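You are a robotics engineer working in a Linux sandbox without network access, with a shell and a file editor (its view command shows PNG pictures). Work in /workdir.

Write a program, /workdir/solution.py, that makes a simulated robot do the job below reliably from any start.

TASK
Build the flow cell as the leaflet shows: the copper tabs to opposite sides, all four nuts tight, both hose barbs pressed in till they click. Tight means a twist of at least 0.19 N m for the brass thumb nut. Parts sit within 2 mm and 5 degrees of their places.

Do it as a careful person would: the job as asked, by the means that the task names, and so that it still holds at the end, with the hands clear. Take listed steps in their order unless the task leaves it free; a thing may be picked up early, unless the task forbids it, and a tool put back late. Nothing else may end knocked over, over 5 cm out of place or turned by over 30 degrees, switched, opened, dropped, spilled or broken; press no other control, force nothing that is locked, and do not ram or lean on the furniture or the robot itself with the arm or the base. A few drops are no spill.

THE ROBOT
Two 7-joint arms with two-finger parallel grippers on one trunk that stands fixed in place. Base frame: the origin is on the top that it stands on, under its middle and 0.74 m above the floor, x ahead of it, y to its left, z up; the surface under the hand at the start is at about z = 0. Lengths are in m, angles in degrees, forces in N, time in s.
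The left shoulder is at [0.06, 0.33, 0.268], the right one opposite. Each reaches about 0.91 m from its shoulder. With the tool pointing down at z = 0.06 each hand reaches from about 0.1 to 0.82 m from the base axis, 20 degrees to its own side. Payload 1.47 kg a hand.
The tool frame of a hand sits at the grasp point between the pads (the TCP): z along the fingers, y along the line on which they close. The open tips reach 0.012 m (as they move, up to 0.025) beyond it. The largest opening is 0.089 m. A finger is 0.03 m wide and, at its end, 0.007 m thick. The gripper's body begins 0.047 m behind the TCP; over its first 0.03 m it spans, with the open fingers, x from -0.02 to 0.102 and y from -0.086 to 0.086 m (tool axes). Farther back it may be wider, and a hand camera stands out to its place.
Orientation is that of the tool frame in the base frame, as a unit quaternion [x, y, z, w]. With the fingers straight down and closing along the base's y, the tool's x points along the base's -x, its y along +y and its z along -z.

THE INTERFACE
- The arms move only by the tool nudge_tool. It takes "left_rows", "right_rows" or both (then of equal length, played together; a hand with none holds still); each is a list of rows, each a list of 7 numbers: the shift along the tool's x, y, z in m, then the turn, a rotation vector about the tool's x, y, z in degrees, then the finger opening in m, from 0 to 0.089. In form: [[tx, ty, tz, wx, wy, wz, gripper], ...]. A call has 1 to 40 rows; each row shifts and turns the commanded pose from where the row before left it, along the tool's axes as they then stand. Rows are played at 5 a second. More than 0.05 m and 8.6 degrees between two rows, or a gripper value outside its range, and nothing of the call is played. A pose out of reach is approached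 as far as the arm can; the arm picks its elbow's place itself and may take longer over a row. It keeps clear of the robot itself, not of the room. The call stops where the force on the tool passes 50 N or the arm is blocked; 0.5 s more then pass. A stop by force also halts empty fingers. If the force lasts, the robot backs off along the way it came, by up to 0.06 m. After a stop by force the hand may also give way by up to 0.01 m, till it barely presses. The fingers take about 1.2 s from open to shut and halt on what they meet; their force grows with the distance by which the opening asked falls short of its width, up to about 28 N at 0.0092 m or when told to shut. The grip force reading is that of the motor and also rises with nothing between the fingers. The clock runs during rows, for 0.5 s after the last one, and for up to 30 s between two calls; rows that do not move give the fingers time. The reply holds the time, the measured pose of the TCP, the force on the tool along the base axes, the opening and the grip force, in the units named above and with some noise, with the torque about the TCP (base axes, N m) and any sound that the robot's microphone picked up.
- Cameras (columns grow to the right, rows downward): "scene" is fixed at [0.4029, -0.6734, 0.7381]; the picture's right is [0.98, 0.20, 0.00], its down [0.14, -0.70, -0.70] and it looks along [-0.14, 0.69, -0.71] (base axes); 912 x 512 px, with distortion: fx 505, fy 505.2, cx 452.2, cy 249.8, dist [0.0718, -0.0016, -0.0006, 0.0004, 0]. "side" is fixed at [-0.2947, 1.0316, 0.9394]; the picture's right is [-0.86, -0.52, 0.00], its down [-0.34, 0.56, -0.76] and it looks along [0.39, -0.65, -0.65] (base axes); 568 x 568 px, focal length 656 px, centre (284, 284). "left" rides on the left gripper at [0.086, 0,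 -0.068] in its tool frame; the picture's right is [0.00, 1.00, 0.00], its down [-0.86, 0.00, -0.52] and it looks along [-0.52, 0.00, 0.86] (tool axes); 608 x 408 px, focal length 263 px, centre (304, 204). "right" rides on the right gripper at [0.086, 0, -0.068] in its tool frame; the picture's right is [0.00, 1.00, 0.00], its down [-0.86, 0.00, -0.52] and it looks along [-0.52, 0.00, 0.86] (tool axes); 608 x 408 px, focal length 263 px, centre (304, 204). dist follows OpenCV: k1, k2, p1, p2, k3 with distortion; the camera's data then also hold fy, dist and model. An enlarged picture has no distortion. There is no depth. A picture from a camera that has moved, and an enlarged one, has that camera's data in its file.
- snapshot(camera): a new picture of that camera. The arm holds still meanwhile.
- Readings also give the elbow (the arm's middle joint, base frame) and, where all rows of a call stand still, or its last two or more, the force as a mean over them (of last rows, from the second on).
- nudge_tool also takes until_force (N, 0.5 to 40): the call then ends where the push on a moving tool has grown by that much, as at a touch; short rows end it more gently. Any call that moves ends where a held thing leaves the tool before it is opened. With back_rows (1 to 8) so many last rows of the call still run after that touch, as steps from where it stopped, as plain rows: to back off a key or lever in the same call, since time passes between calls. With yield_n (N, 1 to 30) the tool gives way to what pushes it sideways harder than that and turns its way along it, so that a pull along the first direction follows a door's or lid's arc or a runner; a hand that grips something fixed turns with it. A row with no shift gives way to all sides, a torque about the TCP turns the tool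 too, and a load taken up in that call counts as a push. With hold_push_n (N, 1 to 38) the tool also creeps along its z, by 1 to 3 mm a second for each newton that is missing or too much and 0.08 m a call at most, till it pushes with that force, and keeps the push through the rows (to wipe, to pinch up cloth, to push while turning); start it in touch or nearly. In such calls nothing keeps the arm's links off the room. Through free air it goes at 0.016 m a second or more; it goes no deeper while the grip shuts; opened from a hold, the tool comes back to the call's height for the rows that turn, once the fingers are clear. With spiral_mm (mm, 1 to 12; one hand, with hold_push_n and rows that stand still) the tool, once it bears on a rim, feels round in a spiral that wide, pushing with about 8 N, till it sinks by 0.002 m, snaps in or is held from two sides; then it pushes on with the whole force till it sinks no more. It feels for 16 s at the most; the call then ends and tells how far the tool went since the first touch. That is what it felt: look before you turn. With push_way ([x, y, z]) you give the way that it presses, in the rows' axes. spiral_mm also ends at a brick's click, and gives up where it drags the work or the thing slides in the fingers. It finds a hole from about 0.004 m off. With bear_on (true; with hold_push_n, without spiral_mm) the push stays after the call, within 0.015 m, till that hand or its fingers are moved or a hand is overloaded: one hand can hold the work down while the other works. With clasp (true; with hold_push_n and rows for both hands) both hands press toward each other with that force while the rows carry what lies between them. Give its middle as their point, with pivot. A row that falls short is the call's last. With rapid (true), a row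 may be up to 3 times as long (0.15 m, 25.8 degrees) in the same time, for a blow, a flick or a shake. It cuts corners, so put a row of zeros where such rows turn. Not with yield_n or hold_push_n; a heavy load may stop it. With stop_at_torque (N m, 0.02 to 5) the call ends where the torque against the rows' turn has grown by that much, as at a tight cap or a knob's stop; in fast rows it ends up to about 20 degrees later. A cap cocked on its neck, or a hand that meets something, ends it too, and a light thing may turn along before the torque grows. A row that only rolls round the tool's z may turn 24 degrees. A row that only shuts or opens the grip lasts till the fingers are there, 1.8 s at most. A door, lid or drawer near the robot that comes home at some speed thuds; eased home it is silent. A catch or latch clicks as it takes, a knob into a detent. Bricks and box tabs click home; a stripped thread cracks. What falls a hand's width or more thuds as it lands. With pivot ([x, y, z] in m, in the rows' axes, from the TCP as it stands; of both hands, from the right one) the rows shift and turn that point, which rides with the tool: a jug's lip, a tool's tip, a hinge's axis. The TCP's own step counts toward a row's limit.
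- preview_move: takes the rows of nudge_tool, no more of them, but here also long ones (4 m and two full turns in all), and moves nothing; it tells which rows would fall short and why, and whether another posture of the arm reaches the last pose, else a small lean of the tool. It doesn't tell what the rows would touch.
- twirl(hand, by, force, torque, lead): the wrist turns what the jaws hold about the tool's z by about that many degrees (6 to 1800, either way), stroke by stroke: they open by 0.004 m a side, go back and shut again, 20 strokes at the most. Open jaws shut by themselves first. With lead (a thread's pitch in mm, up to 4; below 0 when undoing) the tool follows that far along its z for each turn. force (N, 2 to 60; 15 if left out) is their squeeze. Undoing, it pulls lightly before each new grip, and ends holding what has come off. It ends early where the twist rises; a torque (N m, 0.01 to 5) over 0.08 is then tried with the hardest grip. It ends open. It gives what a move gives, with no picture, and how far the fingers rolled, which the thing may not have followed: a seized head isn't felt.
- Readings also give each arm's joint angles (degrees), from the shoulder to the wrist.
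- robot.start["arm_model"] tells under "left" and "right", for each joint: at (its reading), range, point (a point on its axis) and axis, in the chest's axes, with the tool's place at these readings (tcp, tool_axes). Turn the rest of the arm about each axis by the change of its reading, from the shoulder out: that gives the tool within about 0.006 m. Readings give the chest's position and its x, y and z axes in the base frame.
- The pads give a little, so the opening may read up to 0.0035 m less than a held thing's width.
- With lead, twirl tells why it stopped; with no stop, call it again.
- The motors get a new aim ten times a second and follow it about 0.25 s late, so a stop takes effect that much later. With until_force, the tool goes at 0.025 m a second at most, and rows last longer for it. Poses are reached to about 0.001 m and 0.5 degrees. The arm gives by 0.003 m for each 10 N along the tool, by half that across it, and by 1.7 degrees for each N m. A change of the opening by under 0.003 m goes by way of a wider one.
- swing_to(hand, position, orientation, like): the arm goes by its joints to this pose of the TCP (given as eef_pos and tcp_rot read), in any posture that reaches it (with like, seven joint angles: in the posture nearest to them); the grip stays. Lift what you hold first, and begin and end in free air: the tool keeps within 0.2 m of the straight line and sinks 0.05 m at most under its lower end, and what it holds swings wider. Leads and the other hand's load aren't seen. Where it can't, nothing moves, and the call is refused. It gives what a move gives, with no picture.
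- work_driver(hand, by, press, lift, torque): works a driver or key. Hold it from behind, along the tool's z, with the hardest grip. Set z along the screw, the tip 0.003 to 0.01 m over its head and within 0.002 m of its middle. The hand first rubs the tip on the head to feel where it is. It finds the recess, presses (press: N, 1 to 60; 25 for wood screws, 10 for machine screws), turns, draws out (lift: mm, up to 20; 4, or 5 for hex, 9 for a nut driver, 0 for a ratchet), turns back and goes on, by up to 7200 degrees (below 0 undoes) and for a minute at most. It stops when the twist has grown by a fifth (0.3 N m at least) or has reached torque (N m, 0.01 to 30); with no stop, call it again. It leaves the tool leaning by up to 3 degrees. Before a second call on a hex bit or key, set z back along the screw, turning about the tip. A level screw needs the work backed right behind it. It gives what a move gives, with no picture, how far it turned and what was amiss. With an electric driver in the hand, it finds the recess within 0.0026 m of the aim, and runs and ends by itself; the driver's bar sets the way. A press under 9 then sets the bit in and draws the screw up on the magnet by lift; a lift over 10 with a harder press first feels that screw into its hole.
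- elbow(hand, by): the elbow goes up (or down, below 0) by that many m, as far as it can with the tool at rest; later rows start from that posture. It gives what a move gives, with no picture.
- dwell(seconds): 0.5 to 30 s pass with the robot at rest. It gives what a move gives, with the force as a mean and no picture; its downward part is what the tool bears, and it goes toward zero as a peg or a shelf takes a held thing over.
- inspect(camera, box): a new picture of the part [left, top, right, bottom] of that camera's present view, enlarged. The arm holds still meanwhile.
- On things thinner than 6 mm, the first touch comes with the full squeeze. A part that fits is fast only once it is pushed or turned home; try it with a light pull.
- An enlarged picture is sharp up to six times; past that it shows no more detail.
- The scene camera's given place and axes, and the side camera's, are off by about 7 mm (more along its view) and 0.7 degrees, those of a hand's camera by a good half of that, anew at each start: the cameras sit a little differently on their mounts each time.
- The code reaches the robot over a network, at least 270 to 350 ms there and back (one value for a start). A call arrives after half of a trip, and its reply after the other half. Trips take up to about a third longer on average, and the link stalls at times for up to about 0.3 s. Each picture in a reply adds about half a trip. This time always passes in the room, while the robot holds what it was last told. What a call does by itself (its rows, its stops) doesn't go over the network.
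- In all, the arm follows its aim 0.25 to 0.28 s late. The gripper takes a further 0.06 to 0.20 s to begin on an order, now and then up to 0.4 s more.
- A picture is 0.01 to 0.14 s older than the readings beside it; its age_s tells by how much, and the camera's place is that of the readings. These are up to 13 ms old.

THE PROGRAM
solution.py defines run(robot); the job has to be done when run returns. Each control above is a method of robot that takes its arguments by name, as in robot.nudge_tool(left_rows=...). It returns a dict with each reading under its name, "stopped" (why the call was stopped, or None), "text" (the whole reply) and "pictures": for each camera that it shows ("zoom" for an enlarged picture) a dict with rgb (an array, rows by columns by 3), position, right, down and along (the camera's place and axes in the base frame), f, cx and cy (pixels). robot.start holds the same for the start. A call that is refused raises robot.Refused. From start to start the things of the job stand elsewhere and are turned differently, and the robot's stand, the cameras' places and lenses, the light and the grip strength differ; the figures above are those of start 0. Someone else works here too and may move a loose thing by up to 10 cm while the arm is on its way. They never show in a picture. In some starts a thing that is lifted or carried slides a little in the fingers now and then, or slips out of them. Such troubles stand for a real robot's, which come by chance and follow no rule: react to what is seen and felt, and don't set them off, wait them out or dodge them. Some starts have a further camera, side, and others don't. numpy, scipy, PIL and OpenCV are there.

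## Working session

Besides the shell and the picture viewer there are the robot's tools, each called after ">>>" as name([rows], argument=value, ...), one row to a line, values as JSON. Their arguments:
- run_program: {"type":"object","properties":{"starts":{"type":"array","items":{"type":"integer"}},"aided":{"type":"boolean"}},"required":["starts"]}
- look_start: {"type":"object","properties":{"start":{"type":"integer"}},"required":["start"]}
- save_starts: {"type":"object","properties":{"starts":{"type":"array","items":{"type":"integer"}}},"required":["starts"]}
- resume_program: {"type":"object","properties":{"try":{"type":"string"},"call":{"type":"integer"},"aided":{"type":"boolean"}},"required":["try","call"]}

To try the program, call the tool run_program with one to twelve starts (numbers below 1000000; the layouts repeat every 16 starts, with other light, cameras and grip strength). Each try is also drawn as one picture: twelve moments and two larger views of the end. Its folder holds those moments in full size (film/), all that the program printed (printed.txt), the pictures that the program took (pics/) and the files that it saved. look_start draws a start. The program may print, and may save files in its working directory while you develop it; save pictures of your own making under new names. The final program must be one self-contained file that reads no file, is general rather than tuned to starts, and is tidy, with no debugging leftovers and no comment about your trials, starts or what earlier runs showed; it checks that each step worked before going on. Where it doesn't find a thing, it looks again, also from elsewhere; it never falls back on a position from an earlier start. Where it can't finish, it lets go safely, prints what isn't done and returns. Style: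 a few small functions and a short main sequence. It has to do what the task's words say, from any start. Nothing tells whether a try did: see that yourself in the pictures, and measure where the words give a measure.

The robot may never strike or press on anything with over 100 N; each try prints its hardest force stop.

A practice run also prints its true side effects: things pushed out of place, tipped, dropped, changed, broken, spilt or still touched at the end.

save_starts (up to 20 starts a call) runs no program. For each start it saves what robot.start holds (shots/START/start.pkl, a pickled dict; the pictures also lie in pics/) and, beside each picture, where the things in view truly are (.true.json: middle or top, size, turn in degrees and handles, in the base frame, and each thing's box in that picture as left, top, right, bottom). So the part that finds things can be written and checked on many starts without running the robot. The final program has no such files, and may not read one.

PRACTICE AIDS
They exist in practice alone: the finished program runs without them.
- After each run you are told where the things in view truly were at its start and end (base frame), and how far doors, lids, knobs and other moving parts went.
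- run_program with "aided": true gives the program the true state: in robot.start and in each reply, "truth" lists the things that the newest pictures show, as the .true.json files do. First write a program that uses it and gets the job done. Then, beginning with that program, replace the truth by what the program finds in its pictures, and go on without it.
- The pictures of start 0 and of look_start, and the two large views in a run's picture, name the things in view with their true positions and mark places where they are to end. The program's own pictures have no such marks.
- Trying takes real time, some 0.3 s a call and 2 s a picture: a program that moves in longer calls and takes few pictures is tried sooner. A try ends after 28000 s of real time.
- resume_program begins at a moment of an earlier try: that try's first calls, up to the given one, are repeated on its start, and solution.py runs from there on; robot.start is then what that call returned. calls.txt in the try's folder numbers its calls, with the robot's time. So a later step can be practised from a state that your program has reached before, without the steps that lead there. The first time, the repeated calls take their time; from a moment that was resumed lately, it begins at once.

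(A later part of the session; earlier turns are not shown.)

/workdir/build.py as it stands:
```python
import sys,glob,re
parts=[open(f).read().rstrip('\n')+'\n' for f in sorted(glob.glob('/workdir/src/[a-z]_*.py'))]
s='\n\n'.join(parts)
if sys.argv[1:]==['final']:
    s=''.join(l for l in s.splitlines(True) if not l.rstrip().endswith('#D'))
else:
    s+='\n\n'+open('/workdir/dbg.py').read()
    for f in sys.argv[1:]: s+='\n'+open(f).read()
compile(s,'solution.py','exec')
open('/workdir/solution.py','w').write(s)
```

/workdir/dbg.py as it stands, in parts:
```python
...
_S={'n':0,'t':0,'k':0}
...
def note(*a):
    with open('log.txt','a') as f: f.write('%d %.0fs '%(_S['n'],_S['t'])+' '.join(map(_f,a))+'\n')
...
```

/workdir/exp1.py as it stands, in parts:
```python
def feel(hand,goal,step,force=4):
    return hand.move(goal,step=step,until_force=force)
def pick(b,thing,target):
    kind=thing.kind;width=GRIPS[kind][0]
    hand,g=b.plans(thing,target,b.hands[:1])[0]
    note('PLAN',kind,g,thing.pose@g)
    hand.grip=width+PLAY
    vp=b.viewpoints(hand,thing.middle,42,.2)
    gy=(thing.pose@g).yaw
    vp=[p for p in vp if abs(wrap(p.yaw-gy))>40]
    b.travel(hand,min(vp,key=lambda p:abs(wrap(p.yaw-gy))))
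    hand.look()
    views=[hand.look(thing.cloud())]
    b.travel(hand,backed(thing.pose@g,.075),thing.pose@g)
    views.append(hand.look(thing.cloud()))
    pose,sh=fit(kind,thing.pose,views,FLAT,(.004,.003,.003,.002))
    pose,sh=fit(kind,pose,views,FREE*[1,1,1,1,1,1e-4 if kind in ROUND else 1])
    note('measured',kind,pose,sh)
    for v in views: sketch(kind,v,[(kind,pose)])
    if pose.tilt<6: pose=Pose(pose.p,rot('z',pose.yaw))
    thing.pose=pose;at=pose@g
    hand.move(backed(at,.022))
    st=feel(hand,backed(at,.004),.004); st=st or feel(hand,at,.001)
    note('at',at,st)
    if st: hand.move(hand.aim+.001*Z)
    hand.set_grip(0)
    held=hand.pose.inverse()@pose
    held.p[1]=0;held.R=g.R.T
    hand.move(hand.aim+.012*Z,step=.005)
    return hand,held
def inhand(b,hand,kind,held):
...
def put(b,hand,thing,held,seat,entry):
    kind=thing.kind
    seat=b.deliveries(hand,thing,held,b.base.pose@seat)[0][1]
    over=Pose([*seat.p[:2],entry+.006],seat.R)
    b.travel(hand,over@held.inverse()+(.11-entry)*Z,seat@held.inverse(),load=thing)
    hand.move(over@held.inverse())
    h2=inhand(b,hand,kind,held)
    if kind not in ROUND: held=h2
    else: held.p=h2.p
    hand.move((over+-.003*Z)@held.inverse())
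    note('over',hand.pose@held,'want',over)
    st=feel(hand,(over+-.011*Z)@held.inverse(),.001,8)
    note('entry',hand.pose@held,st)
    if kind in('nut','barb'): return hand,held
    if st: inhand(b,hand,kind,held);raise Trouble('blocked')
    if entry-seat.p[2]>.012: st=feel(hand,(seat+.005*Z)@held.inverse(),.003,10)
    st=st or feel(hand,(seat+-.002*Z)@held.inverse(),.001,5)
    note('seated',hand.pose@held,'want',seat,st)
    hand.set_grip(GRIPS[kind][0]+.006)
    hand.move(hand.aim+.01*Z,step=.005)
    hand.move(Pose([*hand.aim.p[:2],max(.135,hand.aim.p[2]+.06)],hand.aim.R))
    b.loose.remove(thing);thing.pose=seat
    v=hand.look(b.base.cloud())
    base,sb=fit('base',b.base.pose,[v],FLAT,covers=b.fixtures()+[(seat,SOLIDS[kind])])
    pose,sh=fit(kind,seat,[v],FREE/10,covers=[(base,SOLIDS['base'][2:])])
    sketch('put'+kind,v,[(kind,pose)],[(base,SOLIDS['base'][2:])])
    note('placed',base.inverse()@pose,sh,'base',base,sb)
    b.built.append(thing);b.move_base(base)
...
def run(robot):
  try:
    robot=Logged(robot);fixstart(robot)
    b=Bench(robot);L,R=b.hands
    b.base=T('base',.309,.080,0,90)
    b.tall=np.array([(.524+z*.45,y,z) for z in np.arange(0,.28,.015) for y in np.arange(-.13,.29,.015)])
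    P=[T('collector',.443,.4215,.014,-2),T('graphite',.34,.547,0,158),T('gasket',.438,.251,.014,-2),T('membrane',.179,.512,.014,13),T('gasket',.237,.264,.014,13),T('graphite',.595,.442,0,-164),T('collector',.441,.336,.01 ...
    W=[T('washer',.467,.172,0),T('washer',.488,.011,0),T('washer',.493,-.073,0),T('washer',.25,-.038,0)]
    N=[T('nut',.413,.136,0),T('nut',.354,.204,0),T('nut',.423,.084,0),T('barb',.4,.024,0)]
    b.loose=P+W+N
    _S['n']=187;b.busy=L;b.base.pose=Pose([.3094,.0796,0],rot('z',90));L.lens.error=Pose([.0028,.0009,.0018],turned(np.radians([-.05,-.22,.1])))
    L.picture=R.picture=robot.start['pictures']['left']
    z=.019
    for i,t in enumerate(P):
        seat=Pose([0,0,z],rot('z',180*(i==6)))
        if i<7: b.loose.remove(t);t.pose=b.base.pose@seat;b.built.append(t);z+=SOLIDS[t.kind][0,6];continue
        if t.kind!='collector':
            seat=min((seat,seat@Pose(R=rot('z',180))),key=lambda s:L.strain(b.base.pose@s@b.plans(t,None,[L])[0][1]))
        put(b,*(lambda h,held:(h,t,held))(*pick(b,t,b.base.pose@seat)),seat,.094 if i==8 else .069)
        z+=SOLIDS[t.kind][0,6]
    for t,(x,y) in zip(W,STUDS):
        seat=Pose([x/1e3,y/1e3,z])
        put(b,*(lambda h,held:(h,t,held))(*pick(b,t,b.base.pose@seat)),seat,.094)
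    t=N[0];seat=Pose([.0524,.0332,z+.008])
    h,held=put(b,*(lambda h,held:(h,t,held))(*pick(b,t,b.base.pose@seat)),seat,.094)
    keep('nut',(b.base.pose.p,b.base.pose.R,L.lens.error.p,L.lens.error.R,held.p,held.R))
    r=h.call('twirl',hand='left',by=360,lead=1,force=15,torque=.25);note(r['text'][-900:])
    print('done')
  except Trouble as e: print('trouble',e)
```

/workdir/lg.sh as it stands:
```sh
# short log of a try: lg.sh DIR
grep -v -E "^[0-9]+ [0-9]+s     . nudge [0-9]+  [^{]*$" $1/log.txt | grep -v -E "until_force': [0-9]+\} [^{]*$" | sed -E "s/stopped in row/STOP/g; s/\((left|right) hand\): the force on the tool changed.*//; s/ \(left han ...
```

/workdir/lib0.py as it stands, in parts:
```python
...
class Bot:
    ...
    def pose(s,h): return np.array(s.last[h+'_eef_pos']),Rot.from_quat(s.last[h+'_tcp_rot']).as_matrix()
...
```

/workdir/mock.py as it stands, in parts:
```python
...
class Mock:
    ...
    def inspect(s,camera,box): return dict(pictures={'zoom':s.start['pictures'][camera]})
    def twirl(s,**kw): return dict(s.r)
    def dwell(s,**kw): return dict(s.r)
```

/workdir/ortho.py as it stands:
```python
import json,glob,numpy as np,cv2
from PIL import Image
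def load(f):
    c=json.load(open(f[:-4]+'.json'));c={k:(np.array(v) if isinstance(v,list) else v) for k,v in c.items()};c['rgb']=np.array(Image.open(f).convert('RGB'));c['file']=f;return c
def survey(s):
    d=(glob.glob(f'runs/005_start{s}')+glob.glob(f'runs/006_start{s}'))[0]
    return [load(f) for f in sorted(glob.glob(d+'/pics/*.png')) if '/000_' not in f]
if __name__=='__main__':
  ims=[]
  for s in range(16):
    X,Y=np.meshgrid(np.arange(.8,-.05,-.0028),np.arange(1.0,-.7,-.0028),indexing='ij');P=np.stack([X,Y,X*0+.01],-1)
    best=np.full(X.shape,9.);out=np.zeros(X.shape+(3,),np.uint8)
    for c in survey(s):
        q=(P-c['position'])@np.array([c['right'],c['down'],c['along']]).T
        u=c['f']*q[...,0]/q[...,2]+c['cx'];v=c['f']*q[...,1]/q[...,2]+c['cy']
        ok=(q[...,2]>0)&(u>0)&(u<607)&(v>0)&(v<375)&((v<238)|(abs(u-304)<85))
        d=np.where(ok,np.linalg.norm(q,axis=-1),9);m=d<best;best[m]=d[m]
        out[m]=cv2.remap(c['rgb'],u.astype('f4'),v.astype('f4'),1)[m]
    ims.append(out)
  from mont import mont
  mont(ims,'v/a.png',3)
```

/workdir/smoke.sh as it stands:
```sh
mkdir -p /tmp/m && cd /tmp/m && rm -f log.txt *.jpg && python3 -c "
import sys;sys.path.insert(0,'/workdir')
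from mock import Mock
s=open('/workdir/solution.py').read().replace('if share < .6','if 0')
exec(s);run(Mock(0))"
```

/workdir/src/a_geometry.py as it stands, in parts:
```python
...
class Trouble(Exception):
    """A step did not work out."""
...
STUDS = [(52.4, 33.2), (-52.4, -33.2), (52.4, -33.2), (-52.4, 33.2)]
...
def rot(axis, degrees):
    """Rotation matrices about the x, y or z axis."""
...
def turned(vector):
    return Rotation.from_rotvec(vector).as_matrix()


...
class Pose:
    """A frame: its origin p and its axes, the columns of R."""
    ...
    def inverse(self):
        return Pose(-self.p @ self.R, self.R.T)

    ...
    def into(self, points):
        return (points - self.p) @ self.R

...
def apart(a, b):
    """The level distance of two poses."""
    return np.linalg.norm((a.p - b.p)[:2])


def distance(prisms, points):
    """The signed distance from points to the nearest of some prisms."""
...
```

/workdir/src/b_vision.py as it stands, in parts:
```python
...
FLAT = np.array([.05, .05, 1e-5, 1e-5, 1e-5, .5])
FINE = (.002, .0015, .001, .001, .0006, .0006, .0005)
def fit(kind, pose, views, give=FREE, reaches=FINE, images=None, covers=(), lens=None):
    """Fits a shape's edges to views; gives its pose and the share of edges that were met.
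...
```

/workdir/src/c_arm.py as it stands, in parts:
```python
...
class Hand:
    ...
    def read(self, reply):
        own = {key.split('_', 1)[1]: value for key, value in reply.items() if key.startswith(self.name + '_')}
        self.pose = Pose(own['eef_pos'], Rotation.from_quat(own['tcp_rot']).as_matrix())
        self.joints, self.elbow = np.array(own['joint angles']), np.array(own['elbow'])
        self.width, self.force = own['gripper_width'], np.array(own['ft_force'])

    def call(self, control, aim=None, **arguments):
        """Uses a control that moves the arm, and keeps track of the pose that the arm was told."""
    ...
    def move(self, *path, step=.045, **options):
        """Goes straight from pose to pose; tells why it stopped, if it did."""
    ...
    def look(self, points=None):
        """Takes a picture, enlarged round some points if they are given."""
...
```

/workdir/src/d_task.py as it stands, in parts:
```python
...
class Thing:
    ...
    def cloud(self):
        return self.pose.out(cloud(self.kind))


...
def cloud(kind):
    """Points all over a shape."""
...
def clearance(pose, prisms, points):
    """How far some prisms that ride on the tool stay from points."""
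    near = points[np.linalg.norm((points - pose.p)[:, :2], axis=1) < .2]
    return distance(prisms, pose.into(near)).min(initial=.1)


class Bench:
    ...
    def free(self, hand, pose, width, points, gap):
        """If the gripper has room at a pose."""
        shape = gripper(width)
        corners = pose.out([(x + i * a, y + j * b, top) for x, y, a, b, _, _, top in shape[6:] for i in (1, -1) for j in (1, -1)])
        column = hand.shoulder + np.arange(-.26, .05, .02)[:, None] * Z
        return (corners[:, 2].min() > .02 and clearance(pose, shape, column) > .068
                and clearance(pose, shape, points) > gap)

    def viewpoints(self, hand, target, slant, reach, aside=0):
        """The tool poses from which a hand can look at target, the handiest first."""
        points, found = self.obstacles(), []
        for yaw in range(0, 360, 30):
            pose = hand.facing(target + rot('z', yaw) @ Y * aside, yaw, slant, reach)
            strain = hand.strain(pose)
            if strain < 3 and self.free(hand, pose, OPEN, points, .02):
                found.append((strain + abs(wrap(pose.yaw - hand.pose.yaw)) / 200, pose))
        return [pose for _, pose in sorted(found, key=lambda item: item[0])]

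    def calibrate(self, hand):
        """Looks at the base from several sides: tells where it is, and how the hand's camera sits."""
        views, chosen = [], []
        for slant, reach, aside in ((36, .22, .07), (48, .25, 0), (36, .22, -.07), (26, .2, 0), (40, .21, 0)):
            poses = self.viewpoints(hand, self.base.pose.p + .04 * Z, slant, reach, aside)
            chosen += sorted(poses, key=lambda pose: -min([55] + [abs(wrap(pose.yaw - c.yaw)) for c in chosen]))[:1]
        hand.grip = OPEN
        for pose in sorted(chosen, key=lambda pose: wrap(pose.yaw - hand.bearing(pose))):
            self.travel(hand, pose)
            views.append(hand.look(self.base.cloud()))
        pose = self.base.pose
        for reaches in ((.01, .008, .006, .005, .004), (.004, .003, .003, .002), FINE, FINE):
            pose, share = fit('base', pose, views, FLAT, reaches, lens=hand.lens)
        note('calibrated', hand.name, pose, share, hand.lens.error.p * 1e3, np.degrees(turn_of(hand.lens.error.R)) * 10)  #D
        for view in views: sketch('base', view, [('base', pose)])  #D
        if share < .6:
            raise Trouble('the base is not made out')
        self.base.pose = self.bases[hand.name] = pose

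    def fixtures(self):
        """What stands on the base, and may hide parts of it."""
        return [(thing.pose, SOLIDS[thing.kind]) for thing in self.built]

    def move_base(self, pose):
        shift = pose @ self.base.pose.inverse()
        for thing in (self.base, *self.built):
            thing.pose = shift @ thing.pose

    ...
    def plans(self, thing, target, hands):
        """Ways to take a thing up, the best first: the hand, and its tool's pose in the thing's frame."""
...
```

>>> resume_program(try="014_start0", call=187)

```text
start 0: the program ran to its end; ended at 336 s after 21 calls; force stops 0; side effects: fc insulator is still touched; picture: runs/015_start0/film.png
truly, at the start (base frame, m): current collector middle [0.458, 0.421, 0.016], turned -2.0 degrees; graphite plate middle [0.34, 0.547, 0.006], turned 158.0 degrees; gasket middle [0.438, 0.251, 0.015], turned -2.0 degrees; membrane frame middle [0.179, 0.512, 0.016], turned 13.0 degrees; gasket middle [0.237, 0.264, 0.015], turned 13.0 degrees; graphite plate middle [0.595, 0.442, 0.006], turned -164.0 degrees; current collector middle [0.456, 0.336, 0.016], turned -2.0 degrees; insulator plate middle [0.198, 0.429, 0.017], turned 13.0 degrees; end plate middle [0.155, -0.167, 0.013], turned 130.0 degrees; spring washer middle [0.467, 0.172, 0.004], turned -32.0 degrees; spring washer middle [0.488, 0.011, 0.004], turned -104.0 degrees; spring washer middle [0.493, -0.073, 0.004], turned -111.0 degrees; spring washer middle [0.25, -0.038, 0.004], turned -32.0 degrees; brass thumb nut middle [0.413, 0.136, 0.007], turned 14.0 degrees; brass thumb nut middle [0.354, 0.204, 0.007], turned -172.0 degrees; brass thumb nut middle [0.423, 0.084, 0.007], turned 14.0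 degrees
truly, at the end (base frame, m): current collector middle [0.31, 0.095, 0.021], turned 90.0 degrees; graphite plate middle [0.31, 0.08, 0.028], turned 90.0 degrees; gasket middle [0.31, 0.08, 0.035], turned -90.0 degrees; membrane frame middle [0.31, 0.08, 0.038], turned 90.0 degrees; gasket middle [0.31, 0.08, 0.041], turned 90.0 degrees; graphite plate middle [0.31, 0.08, 0.049], turned 90.0 degrees; current collector middle [0.31, 0.065, 0.056], turned -90.0 degrees; insulator plate middle [0.311, 0.079, 0.071], turned -90.0 degrees; end plate middle [0.155, -0.167, 0.013], turned 130.0 degrees; spring washer middle [0.467, 0.172, 0.004], turned -32.0 degrees; spring washer middle [0.488, 0.011, 0.004], turned -104.0 degrees; spring washer middle [0.493, -0.073, 0.004], turned -111.0 degrees; spring washer middle [0.25, -0.038, 0.004], turned -32.0 degrees; brass thumb nut middle [0.413, 0.136, 0.007], turned 14.0 degrees; brass thumb nut middle [0.354, 0.204, 0.007], turned -172.0 degrees; brass thumb nut middle [0.423, 0.084, 0.007], turned 14.0 degrees
trouble blocked
```

```bash
cd /workdir && d=$(ls -d runs/*_start0 | tail -1); sh lg.sh $d 300
```

```text
187 0s PLAN insulator (-3.9 0.0 24.4 y-0.0 t15.0) (194.2 428.1 38.4 y13.0 t15.0)
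194 316s measured insulator (197.7 428.9 14.4 y13.2 t0.2) 0.989
197 322s at (193.9 428.0 38.8 y13.2 t15.0) None
203 332s in hand insulator (10.5 0.0 23.2 y-0.0 t15.0) -> (11.3 0.6 22.3 y0.2 t14.9) [-0.  -0.1  0.2] 0.924 base (309.4 79.4 0.0 y90.2 t0.0) 0.846
204 333s over (309.9 79.9 71.8 y-90.1 t0.2) want (309.4 79.6 75.0 y-90.0 t0.0)
205 336s     l nudge 9 {'until_force': 8} (310.7 83.8 94.2 y-89.8 t15.0) F [-0.3  0.6  0.1] w52.0/28 {'stopped': 'STOP 8 (left hand): FORCE'
205 336s entry (310.2 78.6 69.8 y-90.1 t0.1) STOP 8 
206 336s in hand insulator (11.3 0.6 22.3 y0.2 t14.9) -> (11.3 0.7 22.6 y0.2 t14.9) [-0.1 -0.   0. ] 0.926 base (309.2 79.8 0.0 y90.0 t0.0) 0.800
```

```bash
cd /workdir && python3 - <<'E'
s=open('exp1.py').read()
a=s.index("    hand.move((over+-.003*Z)@held.inverse())");b=s.index("    if entry-seat.p[2]>.012")
s=s[:a]+'''    for attempt in range(6):
        for k in range(3):
            hand.move((over+-.004*Z)@held.inverse())
            if apart(hand.pose@held,over)<.0005: break
        note('over',hand.pose@held,'want',over)
        st=feel(hand,(over+-.011*Z)@held.inverse(),.001,8)
        note('entry',hand.pose@held,st and 'STOP')
        if kind in('nut','barb'): return hand,held
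        if not st: break
    else: inhand(b,hand,kind,held);raise Trouble('blocked')
'''+s[b:]
open('exp1.py','w').write(s)
E
python3 build.py exp1.py; sh smoke.sh
```

```text
done
```

>>> resume_program(try="014_start0", call=187)

```text
start 0: the program ran to its end; ended at 364 s after 42 calls; force stops 0; side effects: none; picture: runs/016_start0/film.png
truly, at the start (base frame, m): current collector middle [0.458, 0.421, 0.016], turned -2.0 degrees; graphite plate middle [0.34, 0.547, 0.006], turned 158.0 degrees; gasket middle [0.438, 0.251, 0.015], turned -2.0 degrees; membrane frame middle [0.179, 0.512, 0.016], turned 13.0 degrees; gasket middle [0.237, 0.264, 0.015], turned 13.0 degrees; graphite plate middle [0.595, 0.442, 0.006], turned -164.0 degrees; current collector middle [0.456, 0.336, 0.016], turned -2.0 degrees; insulator plate middle [0.198, 0.429, 0.017], turned 13.0 degrees; end plate middle [0.155, -0.167, 0.013], turned 130.0 degrees; spring washer middle [0.467, 0.172, 0.004], turned -32.0 degrees; spring washer middle [0.488, 0.011, 0.004], turned -104.0 degrees; spring washer middle [0.493, -0.073, 0.004], turned -111.0 degrees; spring washer middle [0.25, -0.038, 0.004], turned -32.0 degrees; brass thumb nut middle [0.413, 0.136, 0.007], turned 14.0 degrees; brass thumb nut middle [0.354, 0.204, 0.007], turned -172.0 degrees; brass thumb nut middle [0.423, 0.084, 0.007], turned 14.0 degrees
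truly, at the end (base frame, m): current collector middle [0.31, 0.095, 0.021], turned 90.0 degrees; graphite plate middle [0.31, 0.08, 0.028], turned 90.0 degrees; gasket middle [0.31, 0.08, 0.035], turned -90.0 degrees; membrane frame middle [0.31, 0.08, 0.038], turned 90.0 degrees; gasket middle [0.31, 0.08, 0.041], turned 90.0 degrees; graphite plate middle [0.31, 0.08, 0.049], turned 90.0 degrees; current collector middle [0.31, 0.065, 0.056], turned -90.0 degrees; insulator plate middle [0.31, 0.08, 0.06], turned -90.0 degrees; end plate middle [0.155, -0.167, 0.013], turned 130.0 degrees; spring washer middle [0.467, 0.172, 0.004], turned -32.0 degrees; spring washer middle [0.488, 0.011, 0.004], turned -104.0 degrees; spring washer middle [0.493, -0.073, 0.004], turned -111.0 degrees; spring washer middle [0.25, -0.038, 0.004], turned -32.0 degrees; brass thumb nut middle [0.413, 0.136, 0.007], turned 14.0 degrees; brass thumb nut middle [0.354, 0.204, 0.007], turned -172.0 degrees; brass thumb nut middle [0.423, 0.084, 0.007], turned 14.0 degrees
trouble swing_to was refused: it found no way there; nothing moved
```

```bash
cd /workdir && d=$(ls -d runs/*_start0 | tail -1); sh lg.sh $d 220
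```

```text
187 0s PLAN insulator (-3.9 0.0 24.4 y-0.0 t15.0) (194.2 428.1 38.4 y13.0 t15.0)
194 316s measured insulator (197.9 428.8 14.9 y13.1 t0.2) 0.991
197 322s at (194.1 427.9 39.3 y13.1 t15.0) None
203 332s in hand insulator (10.5 0.0 23.4 y-0.0 t15.0) -> (11.5 0.6 23.1 y-0.1 t14.8) [-0.1 -0.2 -0.1] 0.918 base (309.3 79.5 0.0 y90.1 t0.0) 0.810
206 336s over (310.2 79.3 71.2 y-90.2 t0.1) want (309.4 79.6 75.0 y-90.0 t0.0)
207 339s entry (309.8 79.5 63.8 y-90.0 t0.1) None
208 341s     l nudge 9 {'until_force': 5} (310.3 84.2 83.8 y-90.1 t14.8) F [-0.1  0.5  0.1] w51.9/28 {'stopped': 'STOP 8 (left hand): FORCE'
208 341s seated (309.7 78.9 58.5 y-90.0 t0.0) want (309.4 79.6 58.0 y-90.0 t0.0) STOP 8 
212 345s placed (-0.6 -0.3 58.2 y179.8 t0.1) 0.960 base (309.5 79.3 -0.0 y90.1 t0.0) 0.877
212 345s PLAN end plate (0.0 0.0 37.9 y180.0 t0.0) (155.0 -167.0 37.9 y-50.0 t0.0)
217 350s preview left hand would fall short: row 3, 4, 5 (row 3: the arm would meet the other arm; short by 0.008 m and 11.0 degrees; another posture of the arm reaches the last pose)
219 356s     l swing 0  (123.8 -4.2 247.7 y-50.2 t0.3) F [-0.5 -0.8  0.1] w44.1/0 J [77 -26 2 139 1 68 28]  
220 356s preview left hand would fall short: row 3, 4 (row 3: the arm would meet the other arm; short by 0.011 m and 0.0 degrees; another posture of the arm reaches the last pose)
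222 359s     l swing 0  (124.0 -4.5 248.1 y-50.1 t0.3) F [0.6 0.2 0.6] w44.1/0 J [76 -26 3 138 1 68 28]  
223 359s preview left hand would fall short: row 3, 4 (row 3: the arm would meet the other arm; short by 0.011 m and 0.0 degrees; another posture of the arm reaches the last pose)
225 362s     l swing 0  (124.6 -3.5 248.6 y-50.1 t0.3) F [ 1.2  0.1 -0.6] w44.1/0 J [72 -26 6 138 3 68 27]  
226 364s     l swing 0  (124.4 -3.9 247.9 y-50.1 t0.3) F [-0.5 -0.5  0. ] w44.1/0 J [55 -28 21 138 10 69 20]  
227 364s   REFUSED swing_to it found no way there; nothing moved
```

```bash
cd /workdir && python3 - <<'E'
s=open('src/d_task.py').read()
a=s.index("        column = hand.shoulder +");b=s.index("    def viewpoints")
s=s[:a]+'''        for arm in self.hands:
            if clearance(pose, shape, arm.shoulder + np.arange(-.26, .08, .02)[:, None] * Z) < (.068 if arm is hand else .13):
                return False
        return corners[:, 2].min() > .02 and clearance(pose, shape, points) > gap

'''+s[b:]
s=s.replace("pose, share = fit('base', pose, views, FLAT, reaches, lens=hand.lens)","pose, share = fit('base', pose, views, FLAT, reaches, covers=self.fixtures(), lens=hand.lens)")
s=s.replace("        self.base.pose = self.bases[hand.name] = pose\n","        self.move_base(pose)\n")
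s=s.replace("near = points[np.linalg.norm((points - pose.p)[:, :2], axis=1) < .2]\n    return distance(prisms, pose.into(near)).min(initial=.1)","near = points[np.linalg.norm((points - pose.p)[:, :2], axis=1) < .26]\n    return distance(prisms, pose.into(near)).min(initial=.15)")
open('src/d_task.py','w').write(s)
s=open('exp1.py').read()
s=s.replace("b.plans(thing,target,b.hands[:1])","b.plans(thing,target,b.hands)").replace("b.plans(t,None,[L])","b.plans(t,None,b.hands)")
s=s.replace("if i<7: b.loose","if i==8: b.calibrate(R)\n        if i<8: b.loose").replace("_S['n']=187","_S['n']=214")
s=s.replace("hand='left',by","hand=h.name,by").replace("    L.picture=R.picture=robot.start['pictures']['left']\n","")
open('exp1.py','w').write(s)
E
python3 build.py exp1.py; sh smoke.sh; grep -n "inspect" runs/016_start0/calls.txt | tail -4;  tail -22 runs/016_start0/calls.txt | tr '\n' ';'
```

```text
done
196:196 316.5 s inspect
205:205 332.0 s inspect
214:214 345.6 s inspect
218:218 351.2 s inspect
207 334.7 s nudge_tool;208 336.0 s nudge_tool;209 338.6 s nudge_tool;210 341.0 s nudge_tool;211 342.4 s nudge_tool;212 343.8 s nudge_tool;213 345.2 s nudge_tool;214 345.6 s inspect;215 346.2 s preview_move;216 350.5 s nudge_tool;217 350.8 s snapshot;218 351.2 s inspect;219 351.6 s preview_move;220 354.1 s nudge_tool;221 355.9 s swing_to;222 356.1 s preview_move;223 358.0 s nudge_tool;224 359.0 s swing_to;225 359.3 s preview_move;226 361.2 s nudge_tool;227 362.3 s swing_to;228 363.7 s swing_to;
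```

>>> resume_program(try="016_start0", call=214)

```text
start 0: the program ran to its end; ended at 643 s after 164 calls; force stops 0; side effects: none; picture: runs/017_start0/film.png
truly, at the start (base frame, m): current collector middle [0.458, 0.421, 0.016], turned -2.0 degrees; graphite plate middle [0.34, 0.547, 0.006], turned 158.0 degrees; gasket middle [0.438, 0.251, 0.015], turned -2.0 degrees; membrane frame middle [0.179, 0.512, 0.016], turned 13.0 degrees; gasket middle [0.237, 0.264, 0.015], turned 13.0 degrees; graphite plate middle [0.595, 0.442, 0.006], turned -164.0 degrees; current collector middle [0.456, 0.336, 0.016], turned -2.0 degrees; insulator plate middle [0.198, 0.429, 0.017], turned 13.0 degrees; end plate middle [0.155, -0.167, 0.013], turned 130.0 degrees; spring washer middle [0.467, 0.172, 0.004], turned -32.0 degrees; spring washer middle [0.488, 0.011, 0.004], turned -104.0 degrees; spring washer middle [0.493, -0.073, 0.004], turned -111.0 degrees; spring washer middle [0.25, -0.038, 0.004], turned -32.0 degrees; brass thumb nut middle [0.413, 0.136, 0.007], turned 14.0 degrees; brass thumb nut middle [0.354, 0.204, 0.007], turned -172.0 degrees; brass thumb nut middle [0.423, 0.084, 0.007], turned 14.0 degrees
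truly, at the end (base frame, m): current collector middle [0.31, 0.095, 0.021], turned 90.0 degrees; graphite plate middle [0.309, 0.08, 0.028], turned 90.0 degrees; gasket middle [0.31, 0.08, 0.035], turned -90.0 degrees; membrane frame middle [0.31, 0.08, 0.038], turned 90.0 degrees; gasket middle [0.31, 0.08, 0.041], turned 90.0 degrees; graphite plate middle [0.31, 0.08, 0.049], turned 90.0 degrees; current collector middle [0.31, 0.065, 0.056], turned -90.0 degrees; insulator plate middle [0.31, 0.08, 0.06], turned -90.0 degrees; end plate middle [0.31, 0.08, 0.076], turned -90.0 degrees; spring washer middle [0.277, 0.132, 0.079], turned 139.0 degrees; spring washer middle [0.342, 0.028, 0.079], turned -147.0 degrees; spring washer middle [0.493, -0.073, 0.004], turned -111.0 degrees; spring washer middle [0.276, 0.028, 0.079], turned -164.0 degrees; brass thumb nut middle [0.277, 0.132, 0.094], turned -20.0 degrees; brass thumb nut middle [0.354, 0.204, 0.007], turned -172.0 degrees; brass thumb nut middle [0.423, 0.084, 0.007], turned 14.0 degrees
done
```

```bash
cd /workdir && d=$(ls -d runs/*_start0 | tail -1); sh lg.sh $d 220
```

```text
231 375s calibrated right (309.8 80.1 0.0 y89.8 t0.0) 0.755 [ 3.7 -2.9 -4.9] [ 4.2 -3.9  2.7]
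231 375s PLAN end plate (-3.3 0.0 41.0 y180.0 t15.0) (157.1 -169.6 41.0 y-50.0 t15.0)
238 388s measured end plate (155.1 -167.3 0.2 y129.2 t0.2) 0.894
241 394s at (157.2 -169.8 41.2 y-50.8 t15.0) None
247 405s in hand end plate (-15.5 0.0 39.1 y180.0 t15.0) -> (-15.5 -0.1 38.5 y-179.9 t14.7) [0.4 0.3 0.2] 0.874 base (309.1 79.3 0.0 y89.9 t0.0) 0.930
250 409s over (310.1 80.6 95.3 y-90.3 t0.3) want (309.8 80.1 100.0 y-90.2 t0.0)
251 412s entry (310.8 80.0 89.2 y-90.3 t0.2) None
253 417s     r nudge 9 {'until_force': 5} (309.8 85.0 104.8 y90.0 t14.8) F [-0.4  0.7 -2. ] w33.9/28 {'stopped': 'STOP 9 (right hand): FORCE'
253 417s seated (310.1 79.8 63.7 y-90.2 t0.1) want (309.8 80.1 63.0 y-90.2 t0.0) STOP 9 
257 421s placed (0.7 -0.1 63.6 y179.8 t0.6) 0.887 base (309.8 79.8 0.0 y90.0 t0.0) 0.776
257 421s PLAN washer (0.0 0.0 26.0 y150.0 t0.0) (467.0 172.0 26.0 y150.0 t0.0)
264 430s measured washer (466.6 172.1 0.2 y0.2 t0.3) 0.981
267 436s at (466.6 172.1 26.2 y150.2 t0.0) None
273 448s in hand washer (0.7 0.0 26.1 y150.0 t0.0) -> (-0.8 0.6 25.5 y150.0 t0.1) [ 0.1 -0.  -0. ] 0.963 base (309.2 79.4 0.0 y89.7 t0.0) 0.930
275 451s over (276.8 132.4 96.4 y169.9 t0.4) want (276.6 132.2 100.0 y170.0 t0.0)
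276 453s entry (276.5 132.1 88.8 y169.9 t0.4) None
278 457s     r nudge 9 {'until_force': 5} (277.6 132.2 101.3 y-40.1 t0.1) F [-0.5 -0.6  0.6] w16.1/28 {'stopped': 'STOP 7 (right hand): FORCE'
278 457s seated (276.6 132.2 75.8 y169.9 t0.1) want (276.6 132.2 75.0 y170.0 t0.0) STOP 7 
282 462s placed (52.3 32.5 74.4 y80.0 t0.1) 0.933 base (309.4 79.5 0.0 y89.9 t0.0) 0.750
282 462s PLAN washer (0.0 0.0 26.0 y150.0 t0.0) (488.0 11.0 26.0 y150.0 t0.0)
289 475s measured washer (487.3 10.9 0.4 y-1.1 t0.3) 0.991
292 481s at (487.3 10.9 26.4 y148.9 t0.0) None
298 489s in hand washer (-0.1 0.0 26.5 y150.0 t0.0) -> (-1.4 0.1 26.0 y150.0 t0.1) [-0.   0.1 -0. ] 0.786 base (310.1 79.7 0.0 y89.7 t0.0) 0.883
299 491s over (342.9 26.8 96.3 y-50.0 t0.1) want (342.5 27.0 100.0 y-50.1 t0.0)
300 493s entry (343.1 27.3 88.6 y-50.0 t0.1) None
302 497s     r nudge 8 {'until_force': 5} (342.2 28.5 101.5 y100.0 t0.2) F [-0.3 -0.3  0.7] w14.9/28 {'stopped': 'STOP 8 (right hand): FORCE'
302 497s seated (342.5 27.2 75.5 y-50.0 t0.2) want (342.5 27.0 75.0 y-50.1 t0.0) STOP 8 
306 502s placed (-52.8 -32.5 74.6 y-140.3 t0.1) 0.841 base (309.4 80.5 -0.0 y90.2 t0.0) 0.860
306 502s PLAN washer (0.0 0.0 26.0 y165.0 t0.0) (493.0 -73.0 26.0 y165.0 t0.0)
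313 509s measured washer (492.9 -73.0 0.6 y2.4 t0.7) 0.991
315 513s     r nudge 6 {'until_force': 4} (492.4 -72.8 36.1 y167.3 t0.2) F [0.2 0.5 1.9] w26.1/0 {'stopped': 'STOP 6 (right hand): FORCE'
315 513s at (492.9 -73.0 26.6 y167.4 t0.0) STOP 6 
322 527s in hand washer (-0.4 0.0 36.4 y165.0 t0.0) -> (-0.5 -0.5 36.3 y165.0 t0.0) [ 0. -0.  0.] 0.462 base (309.0 79.7 -0.0 y89.9 t0.0) 0.680
325 531s over (342.3 132.4 94.9 y130.4 t0.1) want (342.4 133.1 100.0 y130.2 t0.0)
326 534s entry (342.5 133.0 89.8 y130.4 t0.1) None
328 537s     r nudge 10 {'until_force': 5} (343.6 133.3 119.3 y-65.1 t0.3) F [ 0.  -0.2  0.2] w0.0/21 {'stopped': 'STOP 5 (right hand): FORCE'
328 537s seated (343.8 134.2 83.0 y129.9 t0.3) want (342.4 133.1 75.0 y130.2 t0.0) STOP 5 
332 542s placed (53.7 -32.8 74.7 y40.3 t0.2) 0.227 base (308.9 79.5 -0.0 y89.9 t0.0) 0.543
332 542s PLAN washer (0.0 0.0 26.0 y-165.0 t0.0) (250.0 -38.0 26.0 y-165.0 t0.0)
340 557s measured washer (250.0 -38.1 0.2 y1.5 t0.2) 1.000
343 563s at (250.0 -38.1 26.2 y-163.5 t0.0) None
349 573s in hand washer (0.3 0.0 25.7 y-165.0 t0.0) -> (-0.8 -0.0 25.5 y-165.0 t0.1) [ 0. -0.  0.] 0.925 base (309.4 80.0 -0.0 y90.6 t0.0) 0.685
350 575s over (275.9 27.3 97.1 y-129.9 t0.1) want (275.6 27.2 100.0 y-130.1 t0.0)
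351 577s entry (275.7 27.2 89.0 y-129.9 t0.2) None
353 582s     r nudge 8 {'until_force': 5} (276.4 27.8 100.5 y64.7 t0.3) F [ 0.9 -0.1  0.9] w16.0/27 {'stopped': 'STOP 8 (right hand): FORCE'
353 582s seated (275.9 27.1 75.0 y-130.3 t0.3) want (275.6 27.2 75.0 y-130.1 t0.0) STOP 8 
357 586s placed (-51.8 33.8 75.6 y139.4 t0.1) 0.860 base (309.5 80.1 -0.0 y90.5 t0.0) 0.653
357 586s PLAN nut (0.0 0.0 31.4 y-15.0 t0.0) (413.0 136.0 31.4 y-15.0 t0.0)
364 596s measured nut (412.0 135.7 -0.2 y-10.1 t2.9) 0.856
367 602s at (412.0 135.7 31.1 y-25.1 t0.0) None
373 610s in hand nut (-0.5 0.0 31.4 y-15.0 t0.0) -> (-1.7 0.6 32.0 y-15.0 t0.4) [-0.1  0.4 -0. ] 0.763 base (309.3 79.7 -0.0 y89.8 t0.0) 0.868
374 612s over (275.7 132.0 96.3 y-49.5 t0.2) want (275.9 132.2 100.0 y-49.5 t0.0)
375 614s entry (275.5 133.0 88.6 y-49.5 t0.2) None
376 643s     r twirl 0 {'by': 360, 'lead': 1, 'force': 15, 'torque': 0.25} (276.6 131.9 119.9 y-64.1 t0.1) F [ 0.1  0.1 -0.5] w39.1/0 J  {'fingers rolled': 360.0, 'strokes': 3} 
376 643s time: 643.0
left_eef_pos: [0.1936, 0.621, 0.347]
left_tcp_rot: [0.843, 0.538, -0.002, 0.001]
left_ft_force: [-0.2, -0.6, -0.3]
left_mean force: [-0.15, -0.03, 0.04]
left_wrist_torque: [-0.01, -0.01, 0.03]
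left_gripper_width: 0.058
left_gripper_force: 0.0
left_joint angles: [-2.9, -45.7, -39.9, 123.7, -27.3, 94.2, 29.9]
left_elbow: [-0.1227, 0.3536, 0.5025]
right_eef_pos: [0.2766, 0.1319, 0.1199]
right_tcp_rot: [0.848, -0.531, -0.001, 0.0]
right_ft_force: [0.1, 0.1, -0.5]
right_mean force: [-0.11, -0.22, 0.0]
right_wrist_torque: [0.0, -0.03, -0.03]
right_gripper_width: 0.0391
right_gripper_force: 0.0
right_joint angles: [-49.2, -48.7, 100.5, 112.7, 53.2, 67.7, 93.6]
right_elbow: [-0.0506, -0.1262, 0.4547]
chest position: [0.0002, -0.0001, 0.268]
chest axes: [[1.0, 0.0, 0.0], [0.0, 1.0, 0.0], [0.0, 0.0, 1.0]]
fingers rolled: 360.0
strokes: 3
```

```bash
cd /workdir && python3 - <<'E'
s=open('exp1.py').read()
a=s.index("    _S['n']=214");b=s.index("    print('done')")
s=s[:a]+'''    _S['n']=380;b.busy=R;b.base.pose=Pose([.3095,.0798,0],rot('z',90));R.lens.error=Pose([.0037,-.0029,-.0049],turned(np.radians([.42,-.39,.27])))
    b.loose=N[1:];b.built=[Thing('end plate',b.base.pose+.063*Z)]+[Thing('washer',b.base.pose@Pose([x/1e3,y/1e3,.075])) for x,y in STUDS]
    def tw(h,**k):
        r=h.call('twirl',hand=h.name,**k);note([l for l in r['text'].split('\\n') if not l.startswith(('left_','right_','chest'))],r[h.name+'_wrist_torque']);return r
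    h=R
    r=tw(h,by=1800,lead=1,force=15,torque=.25)
    h.grip=.04;h.move(h.aim+.06*Z);h.look(b.base.cloud())
    b.built.append(Thing('nut',b.base.pose@Pose([.0524,.0332,.083])))
    t=N[1];seat=Pose([-.0524,-.0332,.083])
    h,held=put(b,*(lambda h,held:(h,t,held))(*pick(b,t,b.base.pose@seat)),seat,.094)
    st=feel(h,h.aim+-.008*Z,.001,6);note('nut at',h.pose@held,st)
    r=tw(h,by=1800,lead=1,force=15,torque=.25)
    h.grip=.04;h.move(h.aim+.06*Z);h.look(b.base.cloud())
    b.built.append(Thing('nut',b.base.pose@seat));b.loose.remove(t)
    t=N[3];seat=Pose([.017,0,.080])
    h,held=put(b,*(lambda h,held:(h,t,held))(*pick(b,t,b.base.pose@seat)),seat,.089)
    for f in(8,8,8,8):
        st=feel(h,h.aim+-.008*Z,.0007,f);note('barb at',h.pose@held,h.force,st)
    inhand(b,h,'barb',held)
'''+s[b:]
s=s.replace("b.plans(thing,target,b.hands)","b.plans(thing,target,b.hands[1:])")
open('exp1.py','w').write(s)
E
sed -i "s/    def twirl(s,\*\*kw): return dict(s.r)/    def twirl(s,**kw): return dict(s.r,text='')/" mock.py
python3 build.py exp1.py; sh smoke.sh
```

```text
done
```

>>> resume_program(try="017_start0", call=378)

```text
start 0: the program ran to its end; ended at 766 s after 54 calls; force stops 0; side effects: fc barb is still touched; picture: runs/018_start0/film.png
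truly, at the start (base frame, m): current collector middle [0.458, 0.421, 0.016], turned -2.0 degrees; graphite plate middle [0.34, 0.547, 0.006], turned 158.0 degrees; gasket middle [0.438, 0.251, 0.015], turned -2.0 degrees; membrane frame middle [0.179, 0.512, 0.016], turned 13.0 degrees; gasket middle [0.237, 0.264, 0.015], turned 13.0 degrees; graphite plate middle [0.595, 0.442, 0.006], turned -164.0 degrees; current collector middle [0.456, 0.336, 0.016], turned -2.0 degrees; insulator plate middle [0.198, 0.429, 0.017], turned 13.0 degrees; end plate middle [0.155, -0.167, 0.013], turned 130.0 degrees; spring washer middle [0.467, 0.172, 0.004], turned -32.0 degrees; spring washer middle [0.488, 0.011, 0.004], turned -104.0 degrees; spring washer middle [0.493, -0.073, 0.004], turned -111.0 degrees; spring washer middle [0.25, -0.038, 0.004], turned -32.0 degrees; brass thumb nut middle [0.413, 0.136, 0.007], turned 14.0 degrees; brass thumb nut middle [0.354, 0.204, 0.007], turned -172.0 degrees; brass thumb nut middle [0.423, 0.084, 0.007], turned 14.0 degrees
truly, at the end (base frame, m): current collector middle [0.31, 0.095, 0.021], turned 90.0 degrees; graphite plate middle [0.309, 0.08, 0.028], turned 90.0 degrees; gasket middle [0.31, 0.08, 0.035], turned -90.0 degrees; membrane frame middle [0.31, 0.08, 0.038], turned 90.0 degrees; gasket middle [0.31, 0.08, 0.042], turned 90.0 degrees; graphite plate middle [0.31, 0.08, 0.049], turned 90.0 degrees; current collector middle [0.31, 0.065, 0.056], turned -90.0 degrees; insulator plate middle [0.31, 0.079, 0.06], turned -90.0 degrees; end plate middle [0.309, 0.079, 0.076], turned -90.0 degrees; spring washer middle [0.277, 0.131, 0.079], turned 138.0 degrees; spring washer middle [0.342, 0.028, 0.079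], turned -147.0 degrees; spring washer middle [0.493, -0.073, 0.004], turned -111.0 degrees; spring washer middle [0.284, 0.048, 0.079], turned 137.0 degrees; brass thumb nut middle [0.413, 0.136, 0.007], turned 14.0 degrees; brass thumb nut middle [0.343, 0.028, 0.092], turned -155.0 degrees; brass thumb nut middle [0.423, 0.084, 0.007], turned 14.0 degrees
done
```

```bash
cd /workdir && d=$(ls -d runs/*_start0 | tail -1); sh lg.sh $d 420
```

```text
381 616s     r twirl 0 {'by': 1800, 'lead': 1, 'force': 15, 'torque': 0.25} (277.9 134.2 136.1 y-64.1 t1.0) F [-0.2 -0.3  0.4] w0.0/22 J  {'stopped': 'the jaws are shut, and hold nothing', 'fingers rolled': 0.0, 'strokes': 0} 
381 616s [time: 616.4 fingers rolled: 0.0 strokes: 0 stopped: the jaws are shut, and hold nothing] [0.000 0.020 0.010]
383 618s PLAN nut (0.0 0.0 31.4 y30.0 t0.0) (354.0 204.0 31.4 y30.0 t0.0)
390 629s measured nut (354.3 204.2 0.4 y-2.5 t2.3) 0.933
393 635s at (354.3 204.2 31.8 y27.5 t0.0) None
399 643s in hand nut (-0.4 0.0 31.6 y30.0 t0.0) -> (-1.1 0.2 32.0 y30.0 t0.3) [ 0.1  0.2 -0. ] 0.712 base (309.7 80.2 0.0 y89.9 t0.0) 0.860
402 648s over (343.3 26.4 95.9 y70.0 t0.2) want (342.7 27.4 100.0 y70.0 t0.0)
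403 650s entry (343.1 27.4 88.6 y70.0 t0.1) None
404 652s     r nudge 10 {'until_force': 6} (342.6 28.4 120.6 y100.0 t0.1) F [-0.7 -0.5  1.2] w25.0/28 {'stopped': 'STOP 5 (right hand): FORCE'
404 652s nut at (343.1 27.4 88.6 y70.0 t0.1) STOP 5 
405 716s     r twirl 0 {'by': 1800, 'lead': 1, 'force': 15, 'torque': 0.25} (342.5 28.1 118.5 y-140.5 t0.6) F [-0.3 -0.6  0.1] w38.5/0 J  {'fingers rolled': 1140.0, 'strokes': 7} 
405 716s [time: 716.2 fingers rolled: 1140.0 strokes: 7] [-0.020 0.000 0.000]
407 718s PLAN barb (0.0 0.0 36.0 y-30.0 t0.0) (400.0 24.0 36.0 y-30.0 t0.0)
414 730s measured barb (400.6 24.7 0.4 y2.3 t0.9) 0.793
417 736s at (400.6 24.7 36.3 y-27.7 t0.0) None
423 748s in hand barb (-0.6 0.0 36.5 y-30.0 t0.0) -> (-0.7 0.5 36.1 y-30.0 t0.3) [0.2 0.2 0. ] 0.713 base (309.7 80.1 -0.0 y89.8 t0.0) 0.749
426 753s over (309.5 97.5 91.5 y-149.7 t0.1) want (309.5 96.8 95.0 y-150.0 t0.0)
427 755s entry (310.1 97.6 84.6 y-150.0 t0.4) None
428 758s     r nudge 13 {'until_force': 8} (309.1 97.3 117.0 y180.0 t0.4) F [-1.1  0.7  0.7] w14.2/28 {'stopped': 'STOP 12 (right hand): FORCE', 'heard': 'snap'
428 758s barb at (309.9 98.0 80.9 y-150.0 t0.4) [-1.1  0.7  0.7] STOP 12 
429 761s     r nudge 13 {'until_force': 8} (309.1 97.3 117.0 y180.0 t0.4) F [-0.1  0.2  0.8] w14.2/28 {'stopped': 'STOP 9 (right hand): FORCE'
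429 761s barb at (309.9 98.0 80.9 y-150.0 t0.4) [-0.1  0.2  0.8] STOP 9 
430 763s     r nudge 13 {'until_force': 8} (308.9 97.3 117.0 y180.0 t0.4) F [-0.1  0.5  0.2] w14.2/28 {'stopped': 'STOP 6 (right hand): FORCE'
430 763s barb at (309.7 98.0 80.9 y-150.0 t0.4) [-0.1  0.5  0.2] STOP 6 
431 766s     r nudge 13 {'until_force': 8} (308.9 97.3 117.0 y180.0 t0.4) F [ 0.7 -0.2  1.5] w14.2/28 {'stopped': 'STOP 9 (right hand): FORCE'
431 766s barb at (309.7 98.0 80.9 y-150.0 t0.4) [ 0.7 -0.2  1.5] STOP 9 
432 766s in hand barb (-0.7 0.5 36.1 y-30.0 t0.0) -> (0.0 0.4 35.5 y-30.0 t0.3) [-0.1  0.3  0. ] 0.701 base (309.7 79.9 -0.0 y89.8 t0.0) 0.737
```

```bash
cd /workdir && grep twirl runs/018_start0/calls.txt; python3 - <<'E'
s=open('exp1.py').read()
s=s.replace("    r=tw(h,by=1800,lead=1,force=15,torque=.25)\n    h.grip=.04;h.move(h.aim+.06*Z);h.look(b.base.cloud())\n    b.built.append(Thing('nut',b.base.pose@Pose([.0524,.0332,.083])))\n","    h.grip=.04;h.move(h.aim+.03*Z)\n")
a=s.index("    r=tw(h,by=1800,lead=1,force=15,torque=.25)");b=s.index("    print('done')")
s=s[:a]+'''    for k in range(4):
        r=tw(h,by=1800,lead=1,force=15,torque=.25)
        if r['stopped']: break
    r=tw(h,by=200,lead=1,force=15,torque=.25)
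    h.grip=.04;h.move(h.aim+.06*Z);v=h.look(b.base.cloud())
    note(fit('base',b.base.pose,[v],FLAT,(.006,.005,.004,.003)+FINE,covers=b.fixtures()))
'''+s[b:]
open('exp1.py','w').write(s)
E
python3 build.py exp1.py; sh smoke.sh
```

```text
378 613.1 s twirl
381 616.4 s twirl
405 716.2 s twirl
done
```

>>> resume_program(try="017_start0", call=378)

```text
start 0: the program ran to its end; ended at 851 s after 30 calls; force stops 0; side effects: none; picture: runs/019_start0/film.png
truly, at the start (base frame, m): current collector middle [0.458, 0.421, 0.016], turned -2.0 degrees; graphite plate middle [0.34, 0.547, 0.006], turned 158.0 degrees; gasket middle [0.438, 0.251, 0.015], turned -2.0 degrees; membrane frame middle [0.179, 0.512, 0.016], turned 13.0 degrees; gasket middle [0.237, 0.264, 0.015], turned 13.0 degrees; graphite plate middle [0.595, 0.442, 0.006], turned -164.0 degrees; current collector middle [0.456, 0.336, 0.016], turned -2.0 degrees; insulator plate middle [0.198, 0.429, 0.017], turned 13.0 degrees; end plate middle [0.155, -0.167, 0.013], turned 130.0 degrees; spring washer middle [0.467, 0.172, 0.004], turned -32.0 degrees; spring washer middle [0.488, 0.011, 0.004], turned -104.0 degrees; spring washer middle [0.493, -0.073, 0.004], turned -111.0 degrees; spring washer middle [0.25, -0.038, 0.004], turned -32.0 degrees; brass thumb nut middle [0.413, 0.136, 0.007], turned 14.0 degrees; brass thumb nut middle [0.354, 0.204, 0.007], turned -172.0 degrees; brass thumb nut middle [0.423, 0.084, 0.007], turned 14.0 degrees
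truly, at the end (base frame, m): current collector middle [0.31, 0.095, 0.021], turned 90.0 degrees; graphite plate middle [0.309, 0.08, 0.028], turned 90.0 degrees; membrane frame middle [0.31, 0.08, 0.039], turned 90.0 degrees; graphite plate middle [0.31, 0.08, 0.049], turned 90.0 degrees; current collector middle [0.31, 0.065, 0.057], turned -90.0 degrees; end plate middle [0.31, 0.079, 0.077], turned -90.0 degrees; spring washer middle [0.278, 0.132, 0.082], turned 139.0 degrees; spring washer middle [0.343, 0.028, 0.078], turned -147.0 degrees; spring washer middle [0.493, -0.073, 0.004], turned -111.0 degrees; spring washer middle [0.286, 0.048, 0.08], turned 131.0 degrees; brass thumb nut middle [0.413, 0.136, 0.007], turned 14.0 degrees; brass thumb nut middle [0.342, 0.028, 0.089], turned 72.0 degrees; brass thumb nut middle [0.423, 0.084, 0.007], turned 14.0 degrees; brass thumb nut middle [0.143, 0.055, 0.007], turned 177.0 degrees; hose barb middle [0.401, 0.025, 0.018], turned 130.0 degrees; hose barb middle [0.441, -0.354, 0.018], turned -44.0 degrees
done
```

```bash
cd /workdir && d=$(ls -d runs/*_start0 | tail -1); sh lg.sh $d 520 | tail -12
```

```text
401 648s entry (343.4 27.1 88.7 y69.7 t0.2) STOP
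402 649s     r nudge 10 {'until_force': 6} (342.4 27.9 120.5 y99.7 t0.1) F [ 0.6 -0.1  0.2] w25.1/28 {'stopped': 'STOP 5 (right hand): FORCE'
402 649s nut at (343.5 27.1 88.7 y69.7 t0.1) STOP 5 
403 714s     r twirl 0 {'by': 1800, 'lead': 1, 'force': 15, 'torque': 0.25} (342.0 27.5 118.9 y-140.5 t0.8) F [ 0.9  0.1 -1. ] w38.2/0 J  {'fingers rolled': 1140.0, 'strokes': 7} 
403 714s [time: 713.7 fingers rolled: 1140.0 strokes: 7] [0.040 0.000 0.030]
404 775s     r twirl 0 {'by': 1800, 'lead': 1, 'force': 15, 'torque': 0.25} (342.1 27.8 118.0 y-141.1 t0.8) F [-0.3 -0.6  0.1] w38.2/0 J  {'fingers rolled': 900.0, 'strokes': 6} 
404 775s [time: 775.0 fingers rolled: 900.0 strokes: 6] [-0.020 0.000 0.000]
405 834s     r twirl 0 {'by': 1800, 'lead': 1, 'force': 15, 'torque': 0.25} (342.2 27.7 116.8 y-6.2 t1.4) F [-0.6  0.9  0.3] w38.2/0 J  {'stopped': 'the twist at the wrist rose to the torque asked for', 'fingers rolled': 384.0, 'strokes': 7} 
405 834s [time: 834.4 fingers rolled: 384.0 strokes: 7 stopped: the twist at the wrist rose to the torque asked for] [0.020 0.010 0.020]
406 849s     r twirl 0 {'by': 200, 'lead': 1, 'force': 15, 'torque': 0.25} (341.7 27.8 116.7 y-36.7 t1.4) F [-0.4 -0.4  0.1] w38.2/0 J  {'stopped': 'the twist at the wrist rose to the torque asked for', 'fingers rolled': 29.0, 'strokes': 2} 
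406 849s [time: 848.6 fingers rolled: 29.0 strokes: 2 stopped: the twist at the wrist rose to the torque asked for] [0.020 0.040 0.000]
408 851s [(309.4 80.4 -0.0 y89.6 t0.0) 0.637]
```

```bash
cd /workdir
python3 ortho.py
```

```text
(no output)
```

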